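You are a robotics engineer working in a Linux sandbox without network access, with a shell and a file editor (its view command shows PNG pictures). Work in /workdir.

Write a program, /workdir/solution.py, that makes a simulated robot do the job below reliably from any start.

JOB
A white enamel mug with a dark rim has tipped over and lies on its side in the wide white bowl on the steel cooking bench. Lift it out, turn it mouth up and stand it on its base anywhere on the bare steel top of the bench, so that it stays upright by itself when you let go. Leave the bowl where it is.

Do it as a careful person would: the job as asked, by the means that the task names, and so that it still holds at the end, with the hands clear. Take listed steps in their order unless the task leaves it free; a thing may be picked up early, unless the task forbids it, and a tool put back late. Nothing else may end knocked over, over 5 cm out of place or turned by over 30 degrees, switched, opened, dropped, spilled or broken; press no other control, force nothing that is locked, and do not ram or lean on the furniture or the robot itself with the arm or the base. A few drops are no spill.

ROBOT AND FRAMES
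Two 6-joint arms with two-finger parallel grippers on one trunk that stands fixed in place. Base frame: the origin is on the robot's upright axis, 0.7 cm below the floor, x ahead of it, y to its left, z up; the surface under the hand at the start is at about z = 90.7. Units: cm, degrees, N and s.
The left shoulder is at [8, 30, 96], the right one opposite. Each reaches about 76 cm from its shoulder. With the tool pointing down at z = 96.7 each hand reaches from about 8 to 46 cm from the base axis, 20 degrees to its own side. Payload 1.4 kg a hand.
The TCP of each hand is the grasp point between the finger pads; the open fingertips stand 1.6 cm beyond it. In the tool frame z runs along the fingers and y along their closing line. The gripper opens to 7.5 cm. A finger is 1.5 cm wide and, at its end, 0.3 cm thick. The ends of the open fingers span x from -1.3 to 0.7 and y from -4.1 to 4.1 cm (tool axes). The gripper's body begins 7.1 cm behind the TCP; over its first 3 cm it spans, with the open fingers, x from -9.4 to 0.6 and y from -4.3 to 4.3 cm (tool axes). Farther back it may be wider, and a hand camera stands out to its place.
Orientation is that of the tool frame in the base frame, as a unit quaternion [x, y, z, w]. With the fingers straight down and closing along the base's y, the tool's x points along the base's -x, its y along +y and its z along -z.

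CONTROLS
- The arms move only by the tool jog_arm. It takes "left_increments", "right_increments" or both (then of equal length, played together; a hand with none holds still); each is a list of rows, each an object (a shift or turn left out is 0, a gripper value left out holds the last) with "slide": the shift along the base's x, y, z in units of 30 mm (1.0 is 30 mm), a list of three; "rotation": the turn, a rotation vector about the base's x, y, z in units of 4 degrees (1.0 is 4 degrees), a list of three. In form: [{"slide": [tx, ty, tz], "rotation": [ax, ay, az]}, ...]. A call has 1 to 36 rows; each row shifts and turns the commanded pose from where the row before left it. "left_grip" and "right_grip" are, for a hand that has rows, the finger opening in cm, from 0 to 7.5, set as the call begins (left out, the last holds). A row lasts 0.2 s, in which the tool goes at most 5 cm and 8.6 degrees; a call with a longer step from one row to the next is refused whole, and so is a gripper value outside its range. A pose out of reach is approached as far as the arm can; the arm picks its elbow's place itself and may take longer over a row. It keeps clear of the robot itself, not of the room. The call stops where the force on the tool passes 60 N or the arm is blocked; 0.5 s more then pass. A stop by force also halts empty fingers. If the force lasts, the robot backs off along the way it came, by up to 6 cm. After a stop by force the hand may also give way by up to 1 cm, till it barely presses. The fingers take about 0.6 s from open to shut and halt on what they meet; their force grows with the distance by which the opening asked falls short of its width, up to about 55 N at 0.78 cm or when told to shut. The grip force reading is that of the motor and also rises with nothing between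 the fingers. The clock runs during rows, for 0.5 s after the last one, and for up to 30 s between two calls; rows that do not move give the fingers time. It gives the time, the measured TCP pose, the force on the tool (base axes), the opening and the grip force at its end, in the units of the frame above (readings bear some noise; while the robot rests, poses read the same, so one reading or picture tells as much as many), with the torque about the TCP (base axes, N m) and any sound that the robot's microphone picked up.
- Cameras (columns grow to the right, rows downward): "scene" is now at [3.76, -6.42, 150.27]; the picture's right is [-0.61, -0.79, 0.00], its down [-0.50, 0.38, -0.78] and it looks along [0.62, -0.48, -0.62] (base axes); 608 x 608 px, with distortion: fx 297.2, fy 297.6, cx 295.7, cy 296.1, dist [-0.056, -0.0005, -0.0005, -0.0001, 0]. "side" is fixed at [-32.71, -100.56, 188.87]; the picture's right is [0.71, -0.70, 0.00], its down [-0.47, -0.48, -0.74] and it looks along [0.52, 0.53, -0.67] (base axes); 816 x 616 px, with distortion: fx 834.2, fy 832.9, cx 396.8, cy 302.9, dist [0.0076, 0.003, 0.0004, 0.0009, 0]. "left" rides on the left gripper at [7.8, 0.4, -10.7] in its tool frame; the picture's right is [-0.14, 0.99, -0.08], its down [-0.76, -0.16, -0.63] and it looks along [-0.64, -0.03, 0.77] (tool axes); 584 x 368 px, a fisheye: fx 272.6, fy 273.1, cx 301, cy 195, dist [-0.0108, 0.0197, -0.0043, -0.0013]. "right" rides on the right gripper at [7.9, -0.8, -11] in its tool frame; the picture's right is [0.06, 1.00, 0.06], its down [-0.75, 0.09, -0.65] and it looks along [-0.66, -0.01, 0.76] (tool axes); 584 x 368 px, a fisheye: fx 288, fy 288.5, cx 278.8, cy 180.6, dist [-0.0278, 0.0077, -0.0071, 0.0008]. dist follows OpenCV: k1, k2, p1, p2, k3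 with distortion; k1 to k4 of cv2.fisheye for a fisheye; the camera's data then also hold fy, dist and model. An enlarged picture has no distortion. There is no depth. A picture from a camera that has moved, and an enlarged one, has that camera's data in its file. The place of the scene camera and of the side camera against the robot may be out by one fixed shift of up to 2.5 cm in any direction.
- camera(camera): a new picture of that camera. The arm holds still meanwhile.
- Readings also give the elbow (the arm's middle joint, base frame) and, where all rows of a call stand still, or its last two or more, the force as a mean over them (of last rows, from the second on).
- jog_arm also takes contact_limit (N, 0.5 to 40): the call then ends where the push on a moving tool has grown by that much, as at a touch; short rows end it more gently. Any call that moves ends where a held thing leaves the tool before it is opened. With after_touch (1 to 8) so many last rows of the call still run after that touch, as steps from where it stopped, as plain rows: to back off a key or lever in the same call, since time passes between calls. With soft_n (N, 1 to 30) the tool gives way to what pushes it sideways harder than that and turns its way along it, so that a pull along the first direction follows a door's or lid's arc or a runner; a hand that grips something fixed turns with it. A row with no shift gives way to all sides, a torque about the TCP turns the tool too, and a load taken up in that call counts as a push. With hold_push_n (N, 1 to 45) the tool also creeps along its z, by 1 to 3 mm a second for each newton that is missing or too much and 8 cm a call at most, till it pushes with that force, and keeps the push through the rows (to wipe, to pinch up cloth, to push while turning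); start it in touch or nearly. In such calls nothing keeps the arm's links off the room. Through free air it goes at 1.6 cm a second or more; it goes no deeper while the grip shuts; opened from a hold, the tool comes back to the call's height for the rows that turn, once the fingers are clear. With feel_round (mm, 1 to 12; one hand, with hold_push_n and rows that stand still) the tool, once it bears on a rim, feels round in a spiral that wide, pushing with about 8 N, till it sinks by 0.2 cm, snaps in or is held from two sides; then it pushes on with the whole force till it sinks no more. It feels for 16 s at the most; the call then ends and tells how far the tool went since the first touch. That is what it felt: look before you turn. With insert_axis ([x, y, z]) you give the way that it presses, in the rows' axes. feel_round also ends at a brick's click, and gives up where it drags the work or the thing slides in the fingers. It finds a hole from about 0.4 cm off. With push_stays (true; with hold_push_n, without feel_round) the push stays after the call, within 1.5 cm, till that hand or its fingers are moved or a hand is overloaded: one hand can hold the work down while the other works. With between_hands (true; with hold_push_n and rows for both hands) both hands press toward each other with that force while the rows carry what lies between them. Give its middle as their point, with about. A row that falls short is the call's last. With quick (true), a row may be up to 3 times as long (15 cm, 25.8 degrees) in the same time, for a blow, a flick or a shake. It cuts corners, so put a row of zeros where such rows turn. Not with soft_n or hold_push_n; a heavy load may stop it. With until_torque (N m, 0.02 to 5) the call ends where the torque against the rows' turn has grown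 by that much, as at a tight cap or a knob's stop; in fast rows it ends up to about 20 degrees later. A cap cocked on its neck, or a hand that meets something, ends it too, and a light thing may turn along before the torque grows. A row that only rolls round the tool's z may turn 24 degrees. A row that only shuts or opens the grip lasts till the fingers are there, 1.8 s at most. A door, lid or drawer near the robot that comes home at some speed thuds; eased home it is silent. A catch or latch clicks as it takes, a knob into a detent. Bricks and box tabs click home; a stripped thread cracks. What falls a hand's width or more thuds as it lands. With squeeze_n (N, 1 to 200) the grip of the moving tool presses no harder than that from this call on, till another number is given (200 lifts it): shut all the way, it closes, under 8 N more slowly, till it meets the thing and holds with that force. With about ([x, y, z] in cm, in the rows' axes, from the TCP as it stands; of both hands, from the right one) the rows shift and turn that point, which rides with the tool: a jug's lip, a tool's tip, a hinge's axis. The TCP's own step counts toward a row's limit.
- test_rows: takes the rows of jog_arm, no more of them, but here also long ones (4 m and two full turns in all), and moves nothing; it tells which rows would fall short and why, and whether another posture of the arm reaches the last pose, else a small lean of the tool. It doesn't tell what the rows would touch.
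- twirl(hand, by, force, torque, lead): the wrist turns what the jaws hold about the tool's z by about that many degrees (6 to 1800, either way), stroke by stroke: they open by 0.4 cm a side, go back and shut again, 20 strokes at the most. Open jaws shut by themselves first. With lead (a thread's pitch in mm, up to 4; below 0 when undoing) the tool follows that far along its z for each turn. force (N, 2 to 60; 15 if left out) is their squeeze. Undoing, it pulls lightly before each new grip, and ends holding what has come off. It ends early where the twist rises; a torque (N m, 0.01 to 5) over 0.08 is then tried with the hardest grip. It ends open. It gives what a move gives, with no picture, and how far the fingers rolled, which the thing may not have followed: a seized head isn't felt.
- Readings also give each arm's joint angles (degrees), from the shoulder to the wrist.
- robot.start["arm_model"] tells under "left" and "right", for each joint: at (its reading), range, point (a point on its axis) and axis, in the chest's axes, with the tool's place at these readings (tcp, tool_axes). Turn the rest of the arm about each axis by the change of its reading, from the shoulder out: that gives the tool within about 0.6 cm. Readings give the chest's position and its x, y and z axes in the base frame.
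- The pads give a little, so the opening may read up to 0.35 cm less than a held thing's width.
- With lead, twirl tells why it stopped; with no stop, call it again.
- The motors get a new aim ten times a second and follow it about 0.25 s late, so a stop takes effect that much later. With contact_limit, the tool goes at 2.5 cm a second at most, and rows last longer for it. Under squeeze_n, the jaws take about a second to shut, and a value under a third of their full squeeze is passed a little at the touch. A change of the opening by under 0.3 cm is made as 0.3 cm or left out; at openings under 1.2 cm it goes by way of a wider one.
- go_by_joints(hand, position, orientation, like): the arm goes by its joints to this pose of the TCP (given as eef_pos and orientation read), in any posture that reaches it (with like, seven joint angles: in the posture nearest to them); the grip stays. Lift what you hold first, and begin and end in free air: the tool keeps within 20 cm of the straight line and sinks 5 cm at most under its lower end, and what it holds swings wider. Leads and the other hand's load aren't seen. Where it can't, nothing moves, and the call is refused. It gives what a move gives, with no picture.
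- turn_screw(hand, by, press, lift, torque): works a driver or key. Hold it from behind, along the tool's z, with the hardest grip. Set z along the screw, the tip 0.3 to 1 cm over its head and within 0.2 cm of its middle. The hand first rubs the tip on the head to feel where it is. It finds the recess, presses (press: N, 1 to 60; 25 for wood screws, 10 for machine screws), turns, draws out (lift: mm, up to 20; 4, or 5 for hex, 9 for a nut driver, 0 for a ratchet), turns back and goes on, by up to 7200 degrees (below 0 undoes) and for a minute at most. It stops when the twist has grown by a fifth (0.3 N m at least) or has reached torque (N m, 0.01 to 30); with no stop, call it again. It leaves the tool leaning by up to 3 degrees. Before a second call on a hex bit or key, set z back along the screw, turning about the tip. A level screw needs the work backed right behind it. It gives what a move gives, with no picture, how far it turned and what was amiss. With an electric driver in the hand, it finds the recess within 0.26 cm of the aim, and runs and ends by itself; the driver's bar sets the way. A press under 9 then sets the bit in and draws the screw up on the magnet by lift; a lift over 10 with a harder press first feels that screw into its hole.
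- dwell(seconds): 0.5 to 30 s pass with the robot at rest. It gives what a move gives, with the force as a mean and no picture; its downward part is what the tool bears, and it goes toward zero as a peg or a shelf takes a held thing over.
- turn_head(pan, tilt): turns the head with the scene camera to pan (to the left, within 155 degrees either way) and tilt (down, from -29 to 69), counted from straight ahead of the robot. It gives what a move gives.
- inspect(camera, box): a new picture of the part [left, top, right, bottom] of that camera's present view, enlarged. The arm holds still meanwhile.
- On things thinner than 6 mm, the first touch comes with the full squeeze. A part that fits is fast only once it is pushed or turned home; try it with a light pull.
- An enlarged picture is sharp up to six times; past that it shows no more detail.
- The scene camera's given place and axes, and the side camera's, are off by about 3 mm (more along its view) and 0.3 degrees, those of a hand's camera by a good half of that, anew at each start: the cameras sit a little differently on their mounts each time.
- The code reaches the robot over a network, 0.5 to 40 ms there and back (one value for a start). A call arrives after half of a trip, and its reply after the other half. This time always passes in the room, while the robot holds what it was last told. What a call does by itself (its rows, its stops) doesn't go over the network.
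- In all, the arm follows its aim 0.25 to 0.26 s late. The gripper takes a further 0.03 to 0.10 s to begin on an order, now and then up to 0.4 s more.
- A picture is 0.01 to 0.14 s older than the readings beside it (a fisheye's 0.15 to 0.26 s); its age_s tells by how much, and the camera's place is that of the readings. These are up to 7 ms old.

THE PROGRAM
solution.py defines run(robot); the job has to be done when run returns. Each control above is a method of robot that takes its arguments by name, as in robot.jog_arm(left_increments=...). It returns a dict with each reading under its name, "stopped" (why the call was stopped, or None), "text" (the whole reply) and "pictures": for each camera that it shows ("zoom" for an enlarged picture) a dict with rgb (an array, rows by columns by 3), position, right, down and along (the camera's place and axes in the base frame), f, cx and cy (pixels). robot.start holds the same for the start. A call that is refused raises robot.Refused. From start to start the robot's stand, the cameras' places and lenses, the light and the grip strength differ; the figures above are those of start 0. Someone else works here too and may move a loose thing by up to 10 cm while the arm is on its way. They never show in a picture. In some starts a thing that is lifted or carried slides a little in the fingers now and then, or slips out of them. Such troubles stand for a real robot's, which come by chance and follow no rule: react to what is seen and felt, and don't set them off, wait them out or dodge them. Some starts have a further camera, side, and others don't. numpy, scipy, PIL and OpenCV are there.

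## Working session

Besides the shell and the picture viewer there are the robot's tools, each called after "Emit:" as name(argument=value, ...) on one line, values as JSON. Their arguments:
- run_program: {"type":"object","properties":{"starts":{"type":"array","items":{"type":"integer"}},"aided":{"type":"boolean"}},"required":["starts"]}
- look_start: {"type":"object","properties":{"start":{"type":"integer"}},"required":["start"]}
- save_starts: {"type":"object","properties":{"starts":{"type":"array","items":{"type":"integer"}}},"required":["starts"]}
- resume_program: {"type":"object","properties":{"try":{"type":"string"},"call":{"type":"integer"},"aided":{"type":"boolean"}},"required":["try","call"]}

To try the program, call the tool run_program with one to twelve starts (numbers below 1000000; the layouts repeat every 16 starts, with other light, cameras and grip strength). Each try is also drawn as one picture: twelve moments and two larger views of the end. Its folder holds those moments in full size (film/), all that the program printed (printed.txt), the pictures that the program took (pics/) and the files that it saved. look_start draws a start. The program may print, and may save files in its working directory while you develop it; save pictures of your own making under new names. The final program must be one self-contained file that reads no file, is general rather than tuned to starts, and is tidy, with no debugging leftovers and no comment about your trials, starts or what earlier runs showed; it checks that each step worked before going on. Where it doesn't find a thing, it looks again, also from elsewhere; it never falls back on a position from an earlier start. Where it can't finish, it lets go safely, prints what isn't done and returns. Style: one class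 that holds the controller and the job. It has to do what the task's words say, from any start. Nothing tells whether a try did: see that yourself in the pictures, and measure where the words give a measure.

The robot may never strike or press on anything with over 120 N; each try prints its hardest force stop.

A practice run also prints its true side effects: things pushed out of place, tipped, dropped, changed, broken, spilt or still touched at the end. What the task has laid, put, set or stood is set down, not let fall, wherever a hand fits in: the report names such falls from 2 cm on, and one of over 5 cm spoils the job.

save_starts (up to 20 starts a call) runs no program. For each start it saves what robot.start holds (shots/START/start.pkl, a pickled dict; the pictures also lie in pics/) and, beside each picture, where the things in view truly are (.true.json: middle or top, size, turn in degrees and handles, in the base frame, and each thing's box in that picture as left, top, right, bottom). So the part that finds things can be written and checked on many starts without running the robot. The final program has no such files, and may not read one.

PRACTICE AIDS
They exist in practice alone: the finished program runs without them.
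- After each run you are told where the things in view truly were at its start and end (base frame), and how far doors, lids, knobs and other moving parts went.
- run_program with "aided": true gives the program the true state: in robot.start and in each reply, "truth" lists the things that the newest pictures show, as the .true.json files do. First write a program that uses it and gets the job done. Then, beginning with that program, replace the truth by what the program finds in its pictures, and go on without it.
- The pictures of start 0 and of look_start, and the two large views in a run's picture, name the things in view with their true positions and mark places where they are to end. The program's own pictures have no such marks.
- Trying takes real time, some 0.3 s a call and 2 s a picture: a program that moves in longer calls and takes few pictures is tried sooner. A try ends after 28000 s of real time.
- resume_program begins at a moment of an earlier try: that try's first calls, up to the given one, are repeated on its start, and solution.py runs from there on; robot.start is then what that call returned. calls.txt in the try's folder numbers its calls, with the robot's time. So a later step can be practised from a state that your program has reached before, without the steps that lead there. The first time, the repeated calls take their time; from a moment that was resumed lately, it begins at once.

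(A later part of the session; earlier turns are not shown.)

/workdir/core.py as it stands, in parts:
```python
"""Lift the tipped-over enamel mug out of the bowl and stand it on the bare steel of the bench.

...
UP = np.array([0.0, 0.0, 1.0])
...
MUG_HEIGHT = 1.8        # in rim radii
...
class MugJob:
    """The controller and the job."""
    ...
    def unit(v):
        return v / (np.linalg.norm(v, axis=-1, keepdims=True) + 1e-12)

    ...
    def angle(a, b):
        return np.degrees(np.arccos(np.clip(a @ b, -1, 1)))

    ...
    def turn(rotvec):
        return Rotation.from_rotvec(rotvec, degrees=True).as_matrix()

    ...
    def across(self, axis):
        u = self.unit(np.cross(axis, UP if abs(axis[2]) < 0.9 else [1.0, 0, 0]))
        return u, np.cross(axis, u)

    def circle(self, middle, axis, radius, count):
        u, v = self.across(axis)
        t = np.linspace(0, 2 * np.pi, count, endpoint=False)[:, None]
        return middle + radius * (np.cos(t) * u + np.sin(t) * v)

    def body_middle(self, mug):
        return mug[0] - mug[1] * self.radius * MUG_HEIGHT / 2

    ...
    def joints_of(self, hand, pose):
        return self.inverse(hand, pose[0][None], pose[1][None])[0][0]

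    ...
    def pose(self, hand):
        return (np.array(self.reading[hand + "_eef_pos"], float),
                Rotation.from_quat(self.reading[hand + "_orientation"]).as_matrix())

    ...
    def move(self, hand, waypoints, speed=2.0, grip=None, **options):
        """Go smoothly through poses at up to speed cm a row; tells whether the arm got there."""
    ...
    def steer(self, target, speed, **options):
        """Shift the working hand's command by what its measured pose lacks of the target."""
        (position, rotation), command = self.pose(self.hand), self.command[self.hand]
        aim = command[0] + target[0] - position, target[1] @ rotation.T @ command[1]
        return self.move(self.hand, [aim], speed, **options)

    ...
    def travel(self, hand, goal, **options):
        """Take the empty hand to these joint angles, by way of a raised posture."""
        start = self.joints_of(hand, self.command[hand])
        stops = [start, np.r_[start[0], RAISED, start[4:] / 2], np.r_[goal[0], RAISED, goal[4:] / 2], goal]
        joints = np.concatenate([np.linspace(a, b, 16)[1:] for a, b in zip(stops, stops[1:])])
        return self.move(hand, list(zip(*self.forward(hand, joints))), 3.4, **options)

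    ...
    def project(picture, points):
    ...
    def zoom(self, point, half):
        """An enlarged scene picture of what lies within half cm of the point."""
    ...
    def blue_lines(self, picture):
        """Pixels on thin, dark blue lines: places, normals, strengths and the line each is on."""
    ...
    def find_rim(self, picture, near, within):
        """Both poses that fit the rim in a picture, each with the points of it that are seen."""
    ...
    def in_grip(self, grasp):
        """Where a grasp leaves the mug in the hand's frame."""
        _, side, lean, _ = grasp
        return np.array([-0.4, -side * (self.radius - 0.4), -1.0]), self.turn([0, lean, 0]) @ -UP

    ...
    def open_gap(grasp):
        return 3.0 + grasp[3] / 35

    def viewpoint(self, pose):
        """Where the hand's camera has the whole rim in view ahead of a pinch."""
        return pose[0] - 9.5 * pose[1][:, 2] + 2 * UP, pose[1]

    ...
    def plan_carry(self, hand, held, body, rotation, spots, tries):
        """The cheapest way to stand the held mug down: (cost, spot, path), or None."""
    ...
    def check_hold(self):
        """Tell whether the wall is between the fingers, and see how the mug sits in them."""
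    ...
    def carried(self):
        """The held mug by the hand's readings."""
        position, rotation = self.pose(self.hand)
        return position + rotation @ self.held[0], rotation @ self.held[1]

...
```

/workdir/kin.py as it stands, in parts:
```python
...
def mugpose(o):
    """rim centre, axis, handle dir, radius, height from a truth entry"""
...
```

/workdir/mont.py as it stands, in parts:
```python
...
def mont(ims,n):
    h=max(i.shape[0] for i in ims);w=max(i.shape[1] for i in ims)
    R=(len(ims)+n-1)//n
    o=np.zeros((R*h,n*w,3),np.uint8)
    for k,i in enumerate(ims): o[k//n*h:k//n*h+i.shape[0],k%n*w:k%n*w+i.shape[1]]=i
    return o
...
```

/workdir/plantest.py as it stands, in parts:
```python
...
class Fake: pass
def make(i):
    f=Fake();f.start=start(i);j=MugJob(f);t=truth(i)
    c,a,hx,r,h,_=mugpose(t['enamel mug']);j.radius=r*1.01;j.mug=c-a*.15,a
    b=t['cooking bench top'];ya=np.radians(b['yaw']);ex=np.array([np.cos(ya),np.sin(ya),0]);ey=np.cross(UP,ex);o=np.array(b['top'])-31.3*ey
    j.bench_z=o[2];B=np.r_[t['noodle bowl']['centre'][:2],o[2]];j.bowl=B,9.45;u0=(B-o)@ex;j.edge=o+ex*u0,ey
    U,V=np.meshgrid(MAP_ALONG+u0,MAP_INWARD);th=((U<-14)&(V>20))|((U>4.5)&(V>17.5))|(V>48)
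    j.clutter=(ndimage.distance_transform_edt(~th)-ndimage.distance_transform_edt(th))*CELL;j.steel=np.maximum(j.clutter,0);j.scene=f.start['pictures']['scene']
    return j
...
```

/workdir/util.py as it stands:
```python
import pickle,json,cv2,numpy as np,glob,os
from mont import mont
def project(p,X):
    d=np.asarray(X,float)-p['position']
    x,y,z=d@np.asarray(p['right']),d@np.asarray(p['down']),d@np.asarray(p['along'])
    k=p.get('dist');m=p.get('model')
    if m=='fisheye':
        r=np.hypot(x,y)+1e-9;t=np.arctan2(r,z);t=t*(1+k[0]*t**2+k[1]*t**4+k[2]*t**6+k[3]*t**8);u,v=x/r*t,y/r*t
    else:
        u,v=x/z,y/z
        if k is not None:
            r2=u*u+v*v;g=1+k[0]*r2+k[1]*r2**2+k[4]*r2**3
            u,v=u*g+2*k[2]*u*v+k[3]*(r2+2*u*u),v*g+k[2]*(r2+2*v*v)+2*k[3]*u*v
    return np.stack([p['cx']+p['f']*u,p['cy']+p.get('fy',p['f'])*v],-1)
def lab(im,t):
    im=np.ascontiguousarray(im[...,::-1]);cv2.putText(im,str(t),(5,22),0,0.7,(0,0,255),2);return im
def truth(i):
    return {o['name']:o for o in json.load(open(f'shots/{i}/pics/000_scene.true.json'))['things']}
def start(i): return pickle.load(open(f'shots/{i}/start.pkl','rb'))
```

```bash
cd /workdir && cat > tl.py <<'EOF'
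# compact log with truth
import sys,re;from util import *;from kin import mugpose
np.set_printoptions(precision=2,suppress=True,linewidth=200)
d=sys.argv[1];a,b=(int(sys.argv[2]),int(sys.argv[3])) if len(sys.argv)>2 else (0,9999)
L=pickle.load(open(f'runs/{d}/log.pkl','rb'));done=set()
for l in open(f'runs/{d}/out.txt'):
    m=re.match(r'\s*(?:!! )?(\d+) ',l)
    if not m: print(l.rstrip());continue
    k=int(m.group(1))
    if not a<=k<=b or ' fold ' in l: continue
    x=''
    if k not in done and L[k][0] in('camera','inspect'):
        done.add(k);t={o['name']:o for o in L[k][2].get('truth',[])}
        if 'enamel mug' in t:
            try: c,ax=mugpose(t['enamel mug'])[:2];x+=f' | T {c} {ax}'
            except Exception: x+=' | Tc %s'%t['enamel mug']['centre']
        if 'noodle bowl' in t: x+=' B %s'%t['noodle bowl']['centre']
    print(re.sub(r' t\d+| F \[.*\]' if 'F' not in sys.argv else r' t\d+','',l.rstrip())+x)
EOF
python3 tl.py 007_start2 20 75
```

```text
20 track ([63.53 6.28 93.86],[-0.95 -0.30 0.06]) | T [58.5   6.33 96.1 ] [-0.95 -0.29  0.07] B [61.7, 7.4, 94.7]
21 measure True | T [58.5   6.33 96.1 ] [-0.95 -0.29  0.07] B [61.7, 7.4, 94.7]
22 track_bowl [0.00 0.00 0.00] | T [58.5   6.33 96.1 ] [-0.95 -0.29  0.07] B [61.7, 7.4, 94.7]
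22 find_edge True
22 survey True mug ([59.78 5.94 97.41],[-0.95 -0.30 0.06]) r 4.02 bowl ([63.23 7.06 91.52],9.63) edge ([50.90 7.36 91.52],[1.00 -0.03 0.00]) cpu 2.9
22 plan_grasp (left,(-15,1,44,42))  cpu 0.9
23 move True at [54.99 8.59 109.58] err [-0.20 0.09 0.21] q [-27  23  66  44   2  68] gap 7.49 gf 0
24 track ([58.90 7.24 97.30],[-0.96 -0.29 0.02]) | T [58.5   6.33 96.1 ] [-0.95 -0.29  0.07] B [61.7, 7.4, 94.7]
25 move True at [56.48 5.74 103.65] err [-0.07 0.15 0.71] q [-30  26  76  28   0  69] gap 4.19 gf 0
26 track ([58.77 6.52 97.06],[-0.96 -0.29 0.02]) | T [58.5   6.33 96.1 ] [-0.95 -0.29  0.07] B [61.7, 7.4, 94.7]
27 move True at [56.23 4.93 102.83] err [-0.08 0.11 0.62] q [-31  27  77  28  -1  69] gap 4.19 gf 0
28 track ([58.87 6.21 96.94],[-0.96 -0.29 0.02]) | T [58.5   6.33 96.1 ] [-0.95 -0.29  0.07] B [61.7, 7.4, 94.7]
29 move True at [59.89 5.00 100.05] err [-0.38 -0.05 0.16] q [-29  35  70  26   0  69] gap 4.19 gf 0
30 track ([58.13 8.63 100.04],[-0.96 -0.29 0.01]) | T [58.5   6.33 96.1 ] [-0.95 -0.29  0.07] B [61.7, 7.4, 94.7]
31 move True at [59.81 7.41 102.11] err [0.04 -0.20 -1.37] q [-26  32  70  30   2  71] gap 4.19 gf 0
32 track ([57.29 12.64 100.52],[-0.95 -0.31 0.05]) | T [58.57  6.48 96.29] [-0.95 -0.28  0.12] B [61.7, 7.4, 94.7]
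33 move True at [59.00 11.55 104.93] err [0.32 -0.30 -0.51] q [-22  26  73  32   6  73] gap 4.19 gf 0
34 track None | T [58.51  6.84 96.65] [-0.95 -0.17  0.26] B [61.7, 7.4, 94.7]
35 move True at [58.47 11.77 104.24] err [0.07 -0.18 -0.34] q [-22  25  74  33   6  73] gap 4.19 gf 0
36 track None | T [58.51  6.84 96.65] [-0.95 -0.17  0.26] B [61.7, 7.4, 94.7]
36 reach_rim ([57.29 12.64 100.52],[-0.95 -0.31 0.05])
37 move True at [58.43 11.79 104.20] err [0.03 -0.16 -0.38] q [-22  25  74  33   6  72] gap 0.00 gf 42
37 check_hold False held None bias [-2.49 6.70 3.11]
37 grip_mug False
38 move True at [58.44 11.82 104.21] err [0.04 -0.13 -0.37] q [-22  25  74  33   6  72] gap 3.20 gf 0
39 move True at [51.86 13.47 109.35] err [0.14 -0.12 -0.78] q [-23  11  81  41   5  72] gap 3.20 gf 0
39 let_go None
39 stand_mug False
40 move True at [29.08 19.24 104.54] err [-0.04 0.02 0.12] q [-26 -75 168  -5  -1   1] gap 3.20 gf 0
52 sight_mug ([59.62 6.44 98.12],[-0.95 -0.17 0.25]) | T [58.51  6.84 96.65] [-0.95 -0.17  0.26] B [61.7, 7.4, 94.7]
56 track ([59.55 6.39 98.18],[-0.95 -0.17 0.25]) | T [58.51  6.84 96.65] [-0.95 -0.17  0.26] B [61.7, 7.4, 94.7]
57 track_bowl [0.00 0.00 0.00] | T [58.51  6.84 96.65] [-0.95 -0.17  0.26] B [61.7, 7.4, 94.7]
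57 survey True mug ([59.55 6.39 98.18],[-0.95 -0.17 0.25]) r 4.02 bowl ([63.23 7.06 91.52],9.63) edge ([50.90 7.36 91.52],[1.00 -0.03 0.00]) cpu 1.4
57 plan_grasp (left,(-30,1,44,18))  cpu 1.3
58 move True at [55.54 8.35 109.76] err [-0.21 0.19 0.25] q [-27  21  69  43   4  94] gap 7.49 gf 0
59 track ([59.04 7.14 97.68],[-0.96 -0.17 0.22]) | T [58.51  6.84 96.65] [-0.95 -0.17  0.26] B [61.7, 7.4, 94.7]
60 move True at [57.11 5.08 103.15] err [-0.11 0.19 0.71] q [-30  26  79  28   2  94] gap 3.49 gf 0
61 track ([58.77 6.49 97.59],[-0.96 -0.16 0.22]) | T [58.51  6.84 96.65] [-0.95 -0.17  0.26] B [61.7, 7.4, 94.7]
62 move True at [56.81 4.32 102.64] err [-0.04 0.08 0.75] q [-31  26  79  27   1  93] gap 3.49 gf 0
63 track ([58.74 6.42 97.55],[-0.96 -0.16 0.22]) | T [58.51  6.84 96.65] [-0.95 -0.17  0.26] B [61.7, 7.4, 94.7]
64 move True at [60.24 4.43 99.80] err [-0.43 0.04 0.21] q [-29  34  73  26   2  94] gap 3.49 gf 0
65 track ([58.76 6.37 97.71],[-0.96 -0.15 0.22]) | T [58.51  6.84 96.65] [-0.95 -0.17  0.26] B [61.7, 7.4, 94.7]
66 move True at [60.74 4.35 100.36] err [-0.30 -0.02 0.07] q [-28  35  72  26   3  95] gap 3.49 gf 0
67 track ([58.80 6.29 97.54],[-0.96 -0.16 0.22]) | T [58.51  6.84 96.65] [-0.95 -0.17  0.26] B [61.7, 7.4, 94.7]
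67 reach_rim ([58.80 6.29 97.54],[-0.96 -0.16 0.22])
68 move True at [60.85 4.34 100.57] err [-0.19 -0.03 0.28] q [-28  35  72  26   3  95] gap 0.70 gf 55
69 move True at [61.83 4.40 101.74] err [-0.57 0.05 -0.64] q [-28  38  62  33   4  95] gap 0.70 gf 55
70 track None | T [59.44  6.02 98.54] [-0.86 -0.33  0.39] B [61.7, 7.4, 94.7]
70 check_hold True held ([-0.40 -3.62 -1.00],[-0.69 0.00 -0.72]) bias [-0.75 -0.11 -0.65]
70 grip_mug True
71 move True at [61.39 4.57 108.88] err [-0.15 0.06 -2.20] q [-28  39  46  47   3  95] gap 0.61 gf 55
72 track ([59.51 5.57 106.04],[-0.89 -0.08 0.45]) | T [ 59.42   6.09 105.21] [-0.86 -0.07  0.5 ] B [61.7, 7.4, 94.7]
72 check_hold True held ([-0.28 -3.53 0.29],[-0.54 -0.11 -0.83]) bias [-0.75 -0.11 -0.65]
72 lift True
74 move True at [57.30 32.35 102.04] err [-0.38 -0.08 -0.08] q [ 4 37 50 60  1 -9] gap 0.61 gf 55
75 track ([58.33 29.00 102.37],[-0.00 -0.02 1.00]) | T [ 58.45  28.94 102.49] [0.04 0.05 1.  ] B [61.7, 7.4, 94.7]
75 check_hold True held ([-0.31 -3.49 0.24],[-0.53 -0.12 -0.84]) bias [-0.75 -0.11 -0.65]
75 carry [59.45 29.16 91.52]
```

```bash
cd /workdir && cat > sc.py <<'EOF'
# montage by call numbers: sc.py RUN:1,2,3 [RUN:..] scale ncols
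import sys;from util import *
ims=[]
for a in sys.argv[1:-2]:
    d,ks=a.split(':');L=pickle.load(open(f'runs/{d}/log.pkl','rb'))
    for k in map(int,ks.split(',')):
        im=list(L[k][2]['pictures'].values())[0]['rgb'];s=float(sys.argv[-2]);ims.append(lab(cv2.resize(im,None,fx=s,fy=s,interpolation=cv2.INTER_AREA),d[9:]+':%d'%k))
cv2.imwrite('tmp/show.png',mont(ims,int(sys.argv[-1])))
EOF
python3 tl.py 007_start3 22 52 | cut -c1-170; python3 sc.py 007_start2:28,30,67,70,72,75 0.8 3
```

```text
22 track_bowl [0.00 0.00 0.00] | T [67.5  8.4 97.9] [-0.92  0.2   0.34]
22 find_edge True
22 survey True mug ([69.32 9.27 98.41],[-0.92 0.20 0.33]) r 4.36 bowl ([72.93 8.43 91.12],9.51) edge ([60.03 9.56 91.12],[1.00 -0.09 0.00]) cpu 2.9
22 plan_grasp (left,(0,1,55,6))  cpu 0.7
23 move True at [67.93 16.62 106.50] err [-0.24 -0.27 0.18] q [  0  49  47  31  65 103] gap 7.49 gf 0
24 track ([66.72 9.92 98.02],[-0.88 0.27 0.39]) | T [67.5  8.4 97.9] [-0.92  0.2   0.34] B [70.9, 7.7, 94.9]
25 move True at [65.81 11.53 102.82] err [0.01 0.17 -0.36] q [ -5  48  55  28  65 103] gap 3.17 gf 0
26 track ([67.30 9.09 97.11],[-0.87 0.26 0.41]) | T [67.5  8.4 97.9] [-0.92  0.2   0.34] B [70.9, 7.7, 94.9]
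27 move True at [66.00 10.21 103.23] err [-0.25 0.17 0.38] q [ -6  48  54  27  64 102] gap 3.17 gf 0
28 track ([67.24 8.74 96.95],[-0.87 0.27 0.41]) | T [67.5  8.4 97.9] [-0.92  0.2   0.34] B [70.9, 7.7, 94.9]
29 move True at [66.28 9.81 102.42] err [-0.18 0.11 0.46] q [ -7  50  51  29  63 102] gap 3.17 gf 0
30 track ([67.18 8.78 97.17],[-0.87 0.27 0.42]) | T [67.5  8.4 97.9] [-0.92  0.2   0.34] B [70.9, 7.7, 94.9]
31 move True at [69.45 7.32 100.80] err [-0.10 -0.06 0.74] q [ -9  67  23  38  62 100] gap 3.17 gf 0
32 track None | T [67.78  8.82 97.96] [-0.87  0.34  0.36] B [71.0, 7.6, 94.9]
33 move True at [69.65 7.48 100.45] err [0.17 -0.06 0.67] q [-9 66 27 35 62 99] gap 3.17 gf 0
34 track None | T [67.78  8.83 97.97] [-0.87  0.35  0.36] B [71.0, 7.6, 94.9]
34 reach_rim ([67.18 8.78 97.17],[-0.87 0.27 0.42])
35 move True at [69.69 7.32 100.96] err [0.21 -0.22 1.18] q [-9 65 29 32 63 99] gap 0.81 gf 58
   !! 36 jog_arm None ['left hand out of reach, approached as far as the arm can: row 5 (row 5: the arm is stretched; short by 0.4 cm and 0.0 degrees)']
36 move False at [69.39 7.73 100.90] err [0.00 0.00 0.00] q [-9 71 14 45 62 99] gap 0.81 gf 58
37 track ([67.33 10.26 98.12],[-0.86 0.32 0.41]) | T [67.86  9.98 98.33] [-0.77  0.48  0.42] B [71.0, 8.2, 94.9]
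37 check_hold True held ([0.40 -3.79 -1.97],[-0.78 -0.14 -0.61]) bias [-2.13 -0.49 -1.24]
37 grip_mug True
38 move True at [69.53 7.48 108.45] err [0.15 0.06 -2.53] q [-12  49  45  21  43  82] gap 0.78 gf 58
39 track ([66.84 8.11 105.62],[-0.94 -0.02 0.35]) | T [ 66.14   7.94 106.61] [-0.89  0.29  0.36] B [70.6, 8.0, 94.9]
39 check_hold True held ([-0.40 -3.80 -1.03],[-0.81 -0.17 -0.56]) bias [-2.13 -0.49 -1.24]
39 lift True
40 move True at [68.24 33.29 100.14] err [-0.48 -0.56 -0.53] q [  4  44  53  29  -1 -11] gap 0.78 gf 58
41 track ([68.37 29.60 101.59],[0.04 -0.01 1.00]) | T [ 67.84  29.47 103.19] [-0.4  -0.04  0.91] B [70.6, 8.0, 94.9]
41 check_hold True held ([-0.40 -3.83 -0.99],[-0.81 -0.16 -0.56]) bias [-2.13 -0.49 -1.24]
41 carry [70.92 30.70 91.12]
45 track None | T [ 67.84  29.47 103.19] [-0.4  -0.04  0.91] B [70.6, 8.0, 94.9]
45 level True
46 move True at [68.33 33.37 100.19] err [-0.39 -0.48 0.02] q [  4  44  53  28  -1 -11] gap 0.78 gf 58
47 move True at [68.20 33.43 99.24] err [-0.52 -0.42 -0.43] q [  4  44  55  27  -1 -11] gap 0.78 gf 58
48 move True at [68.23 33.48 98.66] err [-0.49 -0.37 -0.51] q [  4  44  56  26  -1 -11] gap 0.78 gf 58
49 move True at [68.29 33.47 98.26] err [-0.43 -0.38 -0.41] q [  4  44  57  25  -1 -11] gap 0.78 gf 58
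50 move True at [68.28 33.47 97.72] err [-0.44 -0.38 -0.45] q [  4  44  59  24  -1 -11] gap 0.78 gf 58
51 move True at [68.33 33.47 97.50] err [-0.39 -0.38 -0.17] q [  4  44  59  23  -1 -11] gap 0.78 gf 58
52 move True at [68.28 33.49 96.89] err [-0.44 -0.36 -0.28] q [  4  44  61  22  -1 -11] gap 0.78 gf 58
```

View /workdir/tmp/show.png

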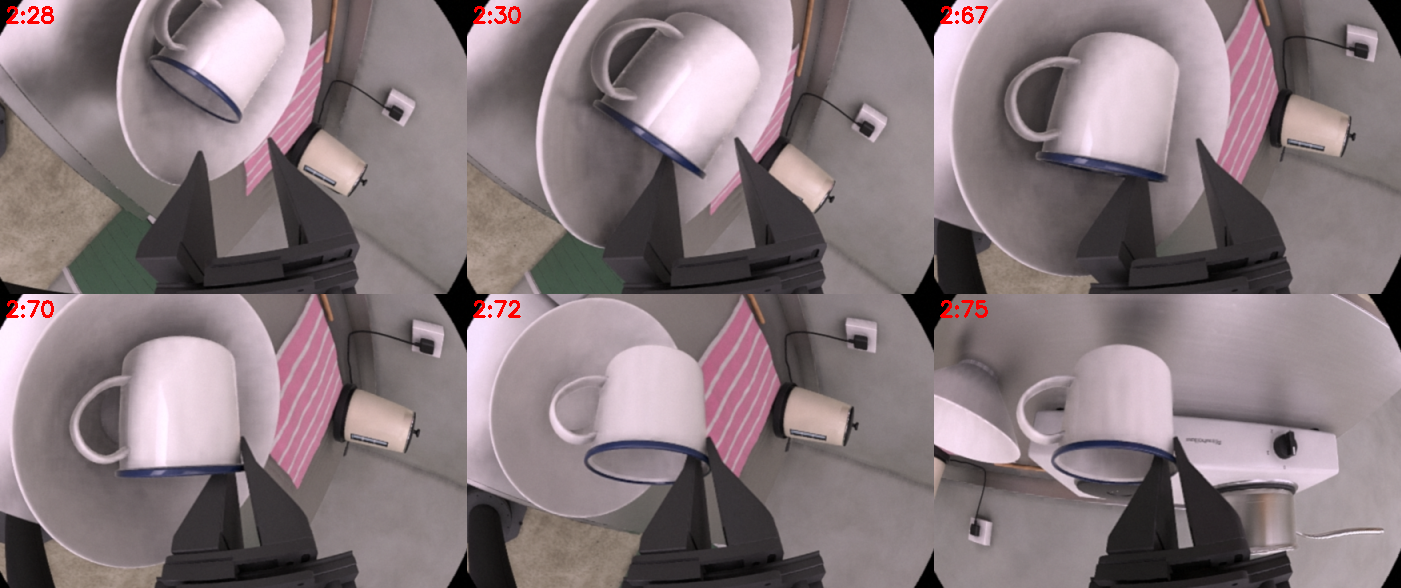

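```bash
cd /workdir && python3 tl.py 007_start3 53 64 F| cut -c1-170; python3 sc.py 007_start3:30,32,37,39,41,45 0.8 3; python3 - <<'EOF'
import pickle
L=pickle.load(open('/workdir/runs/007_start3/log.pkl','rb'))
for k in (39,41,45): print([o for o in L[k][2]['truth'] if 'mug' in o['name']])
EOF
```

```text
53 move True at [68.19 33.45 96.34] err [-0.53 -0.40 -0.33] q [  4  44  62  20  -1 -11] gap 0.78 gf 58 F [2.0, 0.1, 1.9]
54 move True at [68.34 33.47 96.22] err [-0.38 -0.38 0.05] q [  4  44  63  19  -1 -11] gap 0.78 gf 58 F [1.2, 0.4, 0.8]
55 move True at [68.57 33.51 96.19] err [-0.15 -0.34 0.52] q [  4  44  64  18  -1 -11] gap 0.78 gf 58 F [3.0, 0.1, 1.5]
56 move True at [68.89 33.49 96.16] err [0.17 -0.36 0.99] q [  4  44  65  15  -1 -11] gap 0.78 gf 58 F [8.4, 1.2, 1.7]
57 move True at [69.04 33.50 96.10] err [0.32 -0.35 1.43] q [  4  44  65  14  -1 -11] gap 0.78 gf 58 F [3.0, 0.1, 2.6]
58 move True at [69.02 33.55 96.14] err [0.30 -0.30 0.54] q [  4  44  65  15  -1 -11] gap 0.78 gf 58 F [-4.8, 0.1, -2.2]
59 track ([69.10 29.83 97.58],[-0.01 -0.01 1.00]) | T [68.4  29.39 99.38] [-0.43 -0.06  0.9 ] B [70.6, 8.0, 94.9]
59 check_hold True held ([-0.37 -3.85 -0.98],[-0.81 -0.16 -0.56]) bias [-2.13 -0.49 -1.24]
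59 lower True
60 move True at [69.06 33.55 96.21] err [0.34 -0.30 0.61] q [  4  44  65  14  -1 -11] gap 3.17 gf 0 F [0.3, 0.4, 0.5]
61 move True at [63.87 33.16 102.86] err [0.60 -0.24 0.08] q [  4  30  72  22  -1 -11] gap 3.17 gf 0 F [6.8, 0.2, 1.9]
61 let_go None
61 stand_mug True
62 move True at [29.22 18.86 105.25] err [0.10 -0.36 0.83] q [-27 -73 166  -6  -3   0] gap 3.17 gf 0 F [1.4, 1.4, 4.2]
[{'name': 'enamel mug', 'centre': [70.3, 8.2, 105.5], 'size': [11.8, 8.6, 8.0], 'yaw': 67.0, 'tilt': 69, 'foot_top_z': [99.0, 112.1], 'handles': [[71.5, 13.6, 107.0]]}]
[{'name': 'enamel mug', 'centre': [68.0, 29.8, 98.9], 'size': [11.8, 8.6, 8.0], 'yaw': 173.0, 'tilt': 24, 'foot_top_z': [92.5, 105.2], 'handles': [[62.3, 30.4, 97.6]]}]
[{'name': 'enamel mug', 'centre': [68.0, 29.8, 98.9], 'size': [11.8, 8.6, 8.0], 'yaw': 173.0, 'tilt': 24, 'foot_top_z': [92.5, 105.2], 'handles': [[62.3, 30.4, 97.6]]}]
```

View /workdir/tmp/show.png

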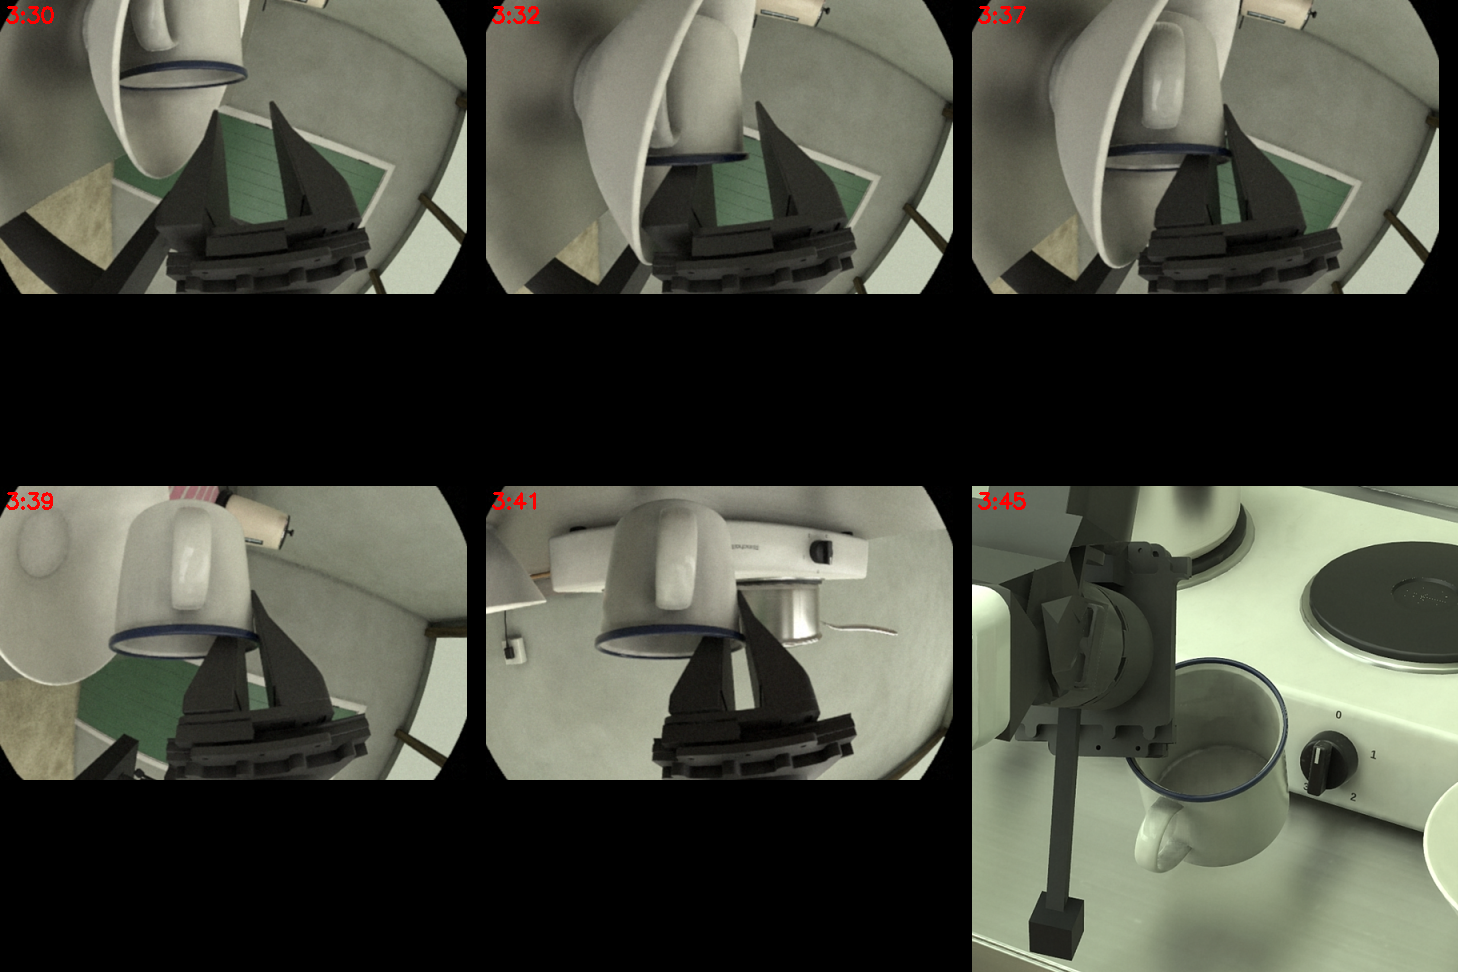

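```bash
cd /workdir && cat > ed.py <<'EOF'
class Ed:
    def __init__(s,f='core.py'): s.f=f;s.s=open(f).read()
    def rep(s,a,b):
        assert s.s.count(a)==1,(s.s.count(a),a);s.s=s.s.replace(a,b)
    def span(s,name):
        import re
        a=s.s.index('    def %s('%name);m=re.search(r'\n\n(    (def |@|# -)|\ndef )',s.s[a:]);return a,a+m.start()+1
    def method(s,name,text):
        a,b=s.span(name);s.s=s.s[:a]+text.lstrip('\n')+s.s[b+(0 if text else 1):]
    def save(s): open(s.f,'w').write(s.s)
EOF
python3 - <<'EOF'
import sys;sys.path.insert(0,'/workdir')
from ed import Ed
e=Ed()
e.method('polish','''
    def polish(self, picture, rays, mug, radius, edge_on=False):
        """Fit the rim's circle to rays found on it; edge on, its near arc, held close to the guess."""
        eye, (u, v) = picture["position"], self.across(mug[1])

        def varied(x):
            return mug[0] + x[:3], self.unit(mug[1] + x[3] * u + x[4] * v)

        def misfit(x):
            lines = self.circle(*varied(x), radius, 180) - eye
            ring = self.unit(lines)
            sideways = self.unit(np.cross(ring, np.roll(ring, -1, 0) - np.roll(ring, 1, 0)))
            behind = edge_on & (np.linalg.norm(lines, axis=1) > np.linalg.norm(lines.mean(0)))
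            off = np.sum(rays * sideways[np.argmax(rays @ ring.T - behind, 1)], 1) * picture["f"]
            off *= np.sqrt(20 / len(rays)) / (0.25 + off**2)**0.25
            return np.r_[off, x * [2, 2, 2, 8, 8] * edge_on]

        return varied(least_squares(misfit, np.zeros(5), max_nfev=30).x)
''')
e.method('track','''
    def track(self, picture, expected, within, turned, least=15):
        """The mug, if the picture looks into its mouth and shows it close to the expected pose."""
        found = [mug for mug, seen in self.find_rim(picture, expected[0], within)
                 if len(seen) >= least and self.angle(mug[1], expected[1]) < turned
                 and np.linalg.norm(mug[0] - expected[0]) < within
                 and self.angle(mug[1], self.unit(picture["position"] - mug[0])) < 85]
        return max(found, key=lambda mug: mug[1] @ expected[1], default=None)

    def follow(self, expected):
        """The mug at the fingers by the hand's camera, which may see the rim edge on."""
        picture = self.picture(self.hand)
        mug = self.track(picture, expected, 3.5, 40, 21)
        if mug:
            return mug
        pixels, _, strength, _ = self.blue_lines(picture)
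        if len(pixels) < 40:
            return None
        rays = self.rays(picture, pixels)
        ring = self.unit(self.circle(*expected, self.radius, 36) - picture["position"])
        strength = strength * ((rays @ ring.T).max(1) > np.cos(np.radians(10)))
        on = strength > 0.4 * strength.max()
        return self.polish(picture, rays[on], expected, self.radius, True) if on.sum() >= 40 else None
''')
e.rep('seen = self.track(self.picture(self.hand), mug, 2.5, 15)','seen = self.follow(mug)')
e.rep('seen = self.track(self.picture(self.hand), self.carried(), 3, 35)','seen = self.follow(self.carried())')
e.save()
EOF
cat > ft.py <<'EOF'
from plantest import *
def load(d,n=0):
    L=pickle.load(open(f'runs/{d}/log.pkl','rb'));S=pickle.load(open(f'runs/{d}/states.pkl','rb'))
    f=Fake();f.start=L[0][2];j=MugJob(f);j.__dict__.update(S[n]);return j,L
def draw(j,p,ms):
    im=np.ascontiguousarray(p['rgb']).copy()
    for m,c in zip(ms,((255,0,0),(0,255,0),(255,255,0))):
        if m:
            for q in j.project(p,j.circle(*m,j.radius,50)): cv2.circle(im,tuple(np.rint(q).astype(int).tolist()),1,c,-1)
    return im
if __name__=='__main__':
    np.set_printoptions(precision=2);ims=[]
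    for d,k,c,a in (('007_start2',30,[58.87,6.21,96.94],[-.96,-.29,.02]),('007_start2',65,[58.74,6.42,97.55],[-.96,-.16,.22]),('007_start3',32,[67.18,8.78,97.17],[-.87,.27,.42]),('007_start2',70,44,0),('007_start3',37,55,0),('007_start3',41,55,0)):
        j,L=load(d);p=L[k][2]['pictures']['left'];j.hand='left';j.picture=lambda c:p;j.reading=L[k-1][2]
        if a==0: j.held=j.in_grip((0,1,c,0));ex=j.carried()
        else: ex=np.array(c),j.unit(np.array(a))
        m=j.follow(ex);print(d,k,ex,m,[len(s) for _,s in j.find_rim(p,ex[0],3.5)],j.track(p,ex,3.5,40,21) is not None)
        tr=j.track;j.track=lambda *a:None
        rs=np.random.default_rng(1);o=[j.follow((m[0]+rs.normal(0,.6,3),j.unit(m[1]+rs.normal(0,.1,3)))) for _ in range(8)]
        print('   perturbed',np.array([np.linalg.norm(x[0]-m[0]) for x in o]),np.array([j.angle(x[1],m[1]) for x in o]).round())
        ims.append(lab(draw(j,p,[ex,m])[:300,60:460],k))
    cv2.imwrite('tmp/show.png',mont(ims,3))
EOF
python3 ft.py | sed 's/array//g'
```

```text
007_start2 30 (([58.87,  6.21, 96.94]), ([-0.96, -0.29,  0.02])) (([59.03,  6.26, 96.94]), ([-0.95, -0.31, -0.01])) [13, 15] False
   perturbed [0.45 0.48 0.29 0.04 0.58 1.05 0.85 0.53] [0. 0. 0. 0. 1. 1. 0. 0.]
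007_start2 65 (([58.74,  6.42, 97.55]), ([-0.96, -0.16,  0.22])) (([58.76,  6.28, 97.7 ]), ([-0.96, -0.15,  0.22])) [26, 24] False
   perturbed [0.47 0.46 0.2  0.13 0.57 0.7  0.58 0.45] [1. 1. 0. 1. 1. 1. 1. 1.]
007_start3 32 (([67.18,  8.78, 97.17]), ([-0.87,  0.27,  0.42])) (([67.15,  8.87, 97.87]), ([-0.86,  0.39,  0.34])) [] False
   perturbed [0.56 0.38 0.34 0.52 1.94 0.49 1.08 0.54] [1. 5. 3. 5. 7. 4. 3. 1.]
007_start2 70 (([58.96,  5.91, 99.8 ]), ([-0.83, -0.29,  0.49])) (([59.62,  6.13, 99.6 ]), ([-0.88, -0.33,  0.35])) [] False
   perturbed [0.5  0.44 0.3  0.1  0.83 1.08 0.8  0.53] [1. 0. 0. 0. 0. 1. 1. 1.]
007_start3 37 (([66.8 ,  9.11, 98.03]), ([-0.81,  0.25,  0.53])) (([66.57,  9.19, 98.25]), ([-0.73,  0.52,  0.44])) [19, 16] False
   perturbed [0.61 0.39 0.31 0.42 1.68 0.3  1.11 0.62] [3. 3. 2. 2. 1. 2. 1. 2.]
007_start3 41 (([ 68.39,  29.46, 101.61]), ([-0.  ,  0.15,  0.99])) (([ 68.29,  29.6 , 102.12]), ([-0.35,  0.03,  0.94])) [28, 26] True
   perturbed [0.21 0.37 0.42 0.51 1.72 1.16 0.38 0.11] [1. 1. 1. 1. 3. 3. 1. 0.]
```

View /workdir/tmp/show.png

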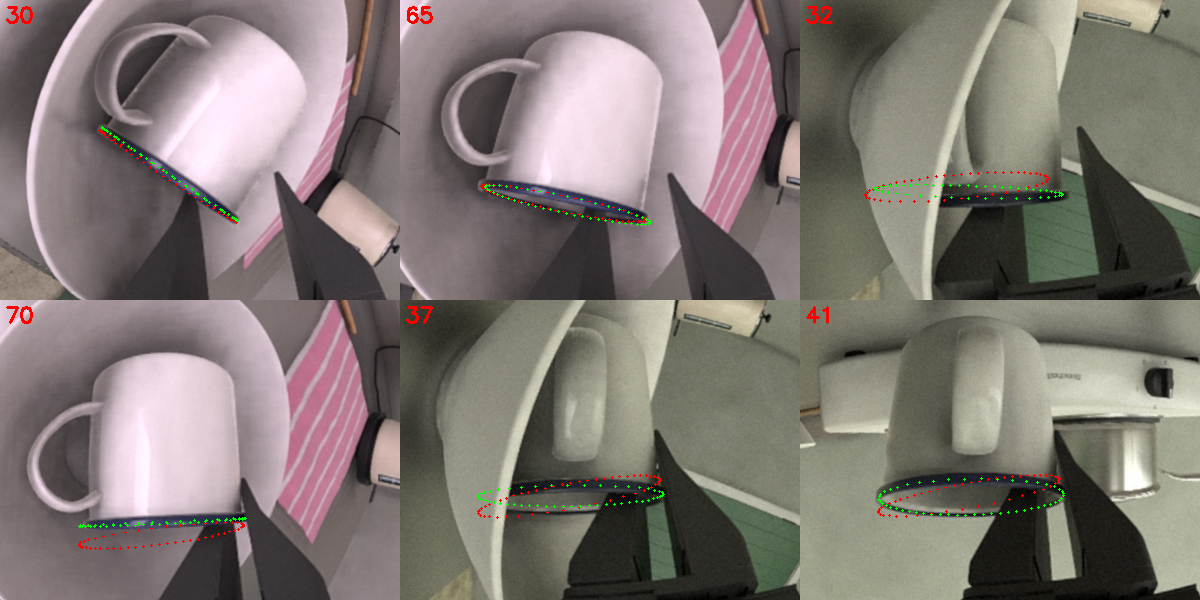

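```bash
cd /workdir && python3 - <<'EOF'
import sys;sys.path.insert(0,'/workdir')
from ed import Ed
e=Ed()
e.method('pinch','''
    def pinch(self, mug, grasp):
        """The hand's pose on the rim, and its way in.

        A grasp is: where round the rim from the top, which finger is outside, the fingers'
        lean along the rim, and their dive toward the outside of the wall.
        """
        (middle, axis), (around, side, lean, dive) = mug, grasp
        top = UP if self.mug[1][2] < 0.93 else self.edge[1]
        outward = self.turn(axis * around) @ self.unit(top - axis * (axis @ top))
        on_rim = middle + outward * (self.radius - 0.3)
        tip = self.turn(np.cross(axis, outward) * dive)
        deeper, y = tip @ -axis, side * tip @ outward
        z = self.turn(-y * lean) @ deeper
        rotation = np.c_[np.cross(y, z), y, z]
        position = (on_rim - rotation @ (self.in_grip(grasp)[0] * [1, 0, 1])
                    + tip @ outward * np.sin(np.radians(dive)) - deeper * dive / 100)
        return (position, rotation), self.unit(z + deeper - axis)
''')
e.method('in_grip','''
    def in_grip(self, grasp):
        """Where a grasp leaves the mug in the hand's frame."""
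        _, side, lean, _ = grasp
        return (np.array([lean / 110 - 0.65, -side * (self.radius - 0.45), -GRIP_DEPTH]),
                self.turn([0, lean, 0]) @ self.unit(np.array([0, -0.1 * side, -1])))
''')
e.rep('return 3.0 + grasp[3] / 35','return 3.4 + grasp[3] / 45')
e.rep('RELEASE_GAP = 3.2','GRIP_DEPTH = 1.3        # of the rim behind the grasp point\nRELEASE_GAP = 3.2')
e.rep('pose, way_in, _ = self.pinch','pose, way_in = self.pinch')
e.method('reach_rim','''
    def reach_rim(self, grasp):
        """Guide the open fingers astride the rim by the hand's camera; gives the mug as it sees it."""
        pose = self.pinch(self.mug, grasp)[0]
        if not self.travel(self.hand, self.joints_of(self.hand, self.viewpoint(pose)), grip=7.5):
            return None
        mug = self.track(self.picture(self.hand), self.mug, 6, 20)
        for standoff, tolerance in ((4.5, 0.6), (2.0, 0.45), (0.0, 0.35)):
            for look in range(5):
                if mug is None:
                    return None
                (position, rotation), way_in = self.pinch(mug, grasp)
                target = position - standoff * way_in
                miss = np.linalg.norm(target - self.pose(self.hand)[0])
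                if miss < tolerance or look == 4:
                    break
                if not self.steer((target, rotation), 0.7 + standoff / 9, grip=self.open_gap(grasp)):
                    if self.reading["stopped"]:
                        return None
                mug = self.follow(mug) or (None if standoff else mug)
            if miss > 1.2:
                return None
        self.bias = mug[0] - self.mug[0]
        return mug
''')
e.method('carry','''
    def carry(self):
        """Turn the mug mouth up on the way to a free spot, as near plumb as reach allows; gives the spot."""
        body, rotation, spots = self.body_middle(self.mug), self.command[self.hand][1], self.spots()
        for tilt in (0, 6, 12, 18, 24):
            axis = self.turn([0, tilt, 0]) @ self.held[1]
            held = self.body_middle(self.held) + axis * self.radius * MUG_HEIGHT / 2, axis
            plan = self.plan_carry(self.hand, held, body, rotation, spots, 150)
            if plan:
                arrived = self.move(self.hand, plan[2], 1.8)
                return plan[1] if self.check_hold() and arrived else None
        return None
''')
e.rep('self.track(self.zoom(self.mug[0], 13), self.mug, 6, 20, 18)','self.track(self.zoom(self.mug[0], 13), self.mug, 8, 30, 17)')
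e.save()
EOF
python3 plantest.py 2 3 7 8 19 35 39; cat core.py dev.py > solution.py
cat > summ.py <<'EOF'
# one line per try: plan, holds, events
import sys,re,glob
for d in sorted(glob.glob('runs/%s_start*'%sys.argv[1]),key=lambda d:int(re.findall(r'start(\d+)',d)[0])):
    T=open(d+'/out.txt').read().split('\n');o=[];last=None
    for l in T:
        w=l.split()
        if 'plan_grasp' in l: o.append('\n   %s %s'%(w[0],w[3]))
        elif 'check_hold True' in l:
            v=list(map(float,re.findall(r'-?\d+\.\d+',l)));import math
            h=(v[2],math.degrees(math.atan2(-v[3],-v[5])))
            if last is None or abs(h[0]-last[0])>.35 or abs(h[1]-last[1])>4: o.append('%s:h%.1f/%.0f'%(w[0],*h));last=h
        elif '!!' in l: o.append(w[1]+':!'+' '.join(w[3:])[:90])
        elif re.search(r'(reach_rim|grip_mug|lift|carry|level|lower|stands_on_steel|survey|sight_mug|measure|find_edge|spin_mug) (None|False)',l): o.append('%s:%s-FAIL'%(w[0],w[2]));last=None
        elif 'track_bowl' in l and max(abs(float(x)) for x in re.findall(r'-?\d+\.\d+',l))>.8: o.append('%s:bowl%s'%(w[0],' '.join(w[3:5])))
        elif 'Error' in l: o.append(l)
    print(d[5:],*o,'END',T[-2][:40])
EOF
```

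```text
2 left (-15, 1, 37, 42) room [4.3 4.9] clr 1.9 q [35. -6. 67.] carry 5.5 u -22 v 9 room 1.5/2.8 clr 8.2 [53.  8.  2.] 1s
3 left (0, 1, 55, 6) room [2.7 3.9] clr 0.8 q [12. 57. 92.] carry 8.9 u -22 v 8 room 1.6/2.6 clr 8.0 [ 31.  -9. -14.] 1s
7 left (-15, 1, 50, 24) room [2.5 3.8] clr 1.1 q [29. 33. 98.] carry 7.6 u -22 v 8 room 1.6/2.8 clr 8.8 [ 36.  -6. -12.] 1s
8 left (15, -1, 37, 24) room [4.4 3.1] clr 2.5 q [  30.  -26. -100.] carry 6.0 u -22 v 9 room 1.6/3.4 clr 5.1 [ 54. -16. -12.] 1s
19 left (0, 1, 55, 12) room [3.2 5.5] clr 1.2 q [12. 47. 83.] carry 8.8 u -22 v 8 room 1.5/2.5 clr 8.3 [ 31.  -9. -13.] 1s
35 left (-15, 1, 55, 6) room [2.3 5.4] clr 1.9 q [20. 30. 93.] carry 8.7 u -22 v 8 room 1.5/2.5 clr 8.3 [ 31.  -6. -11.] 1s
39 left (-15, 1, 44, 18) room [1.4 2.3] clr 1.4 q [ 37.  34. 103.] carry 14.5 u -22 v 7 room 1.5/2.0 clr 8.9 [ 45.  -5. -14.] 1s
```

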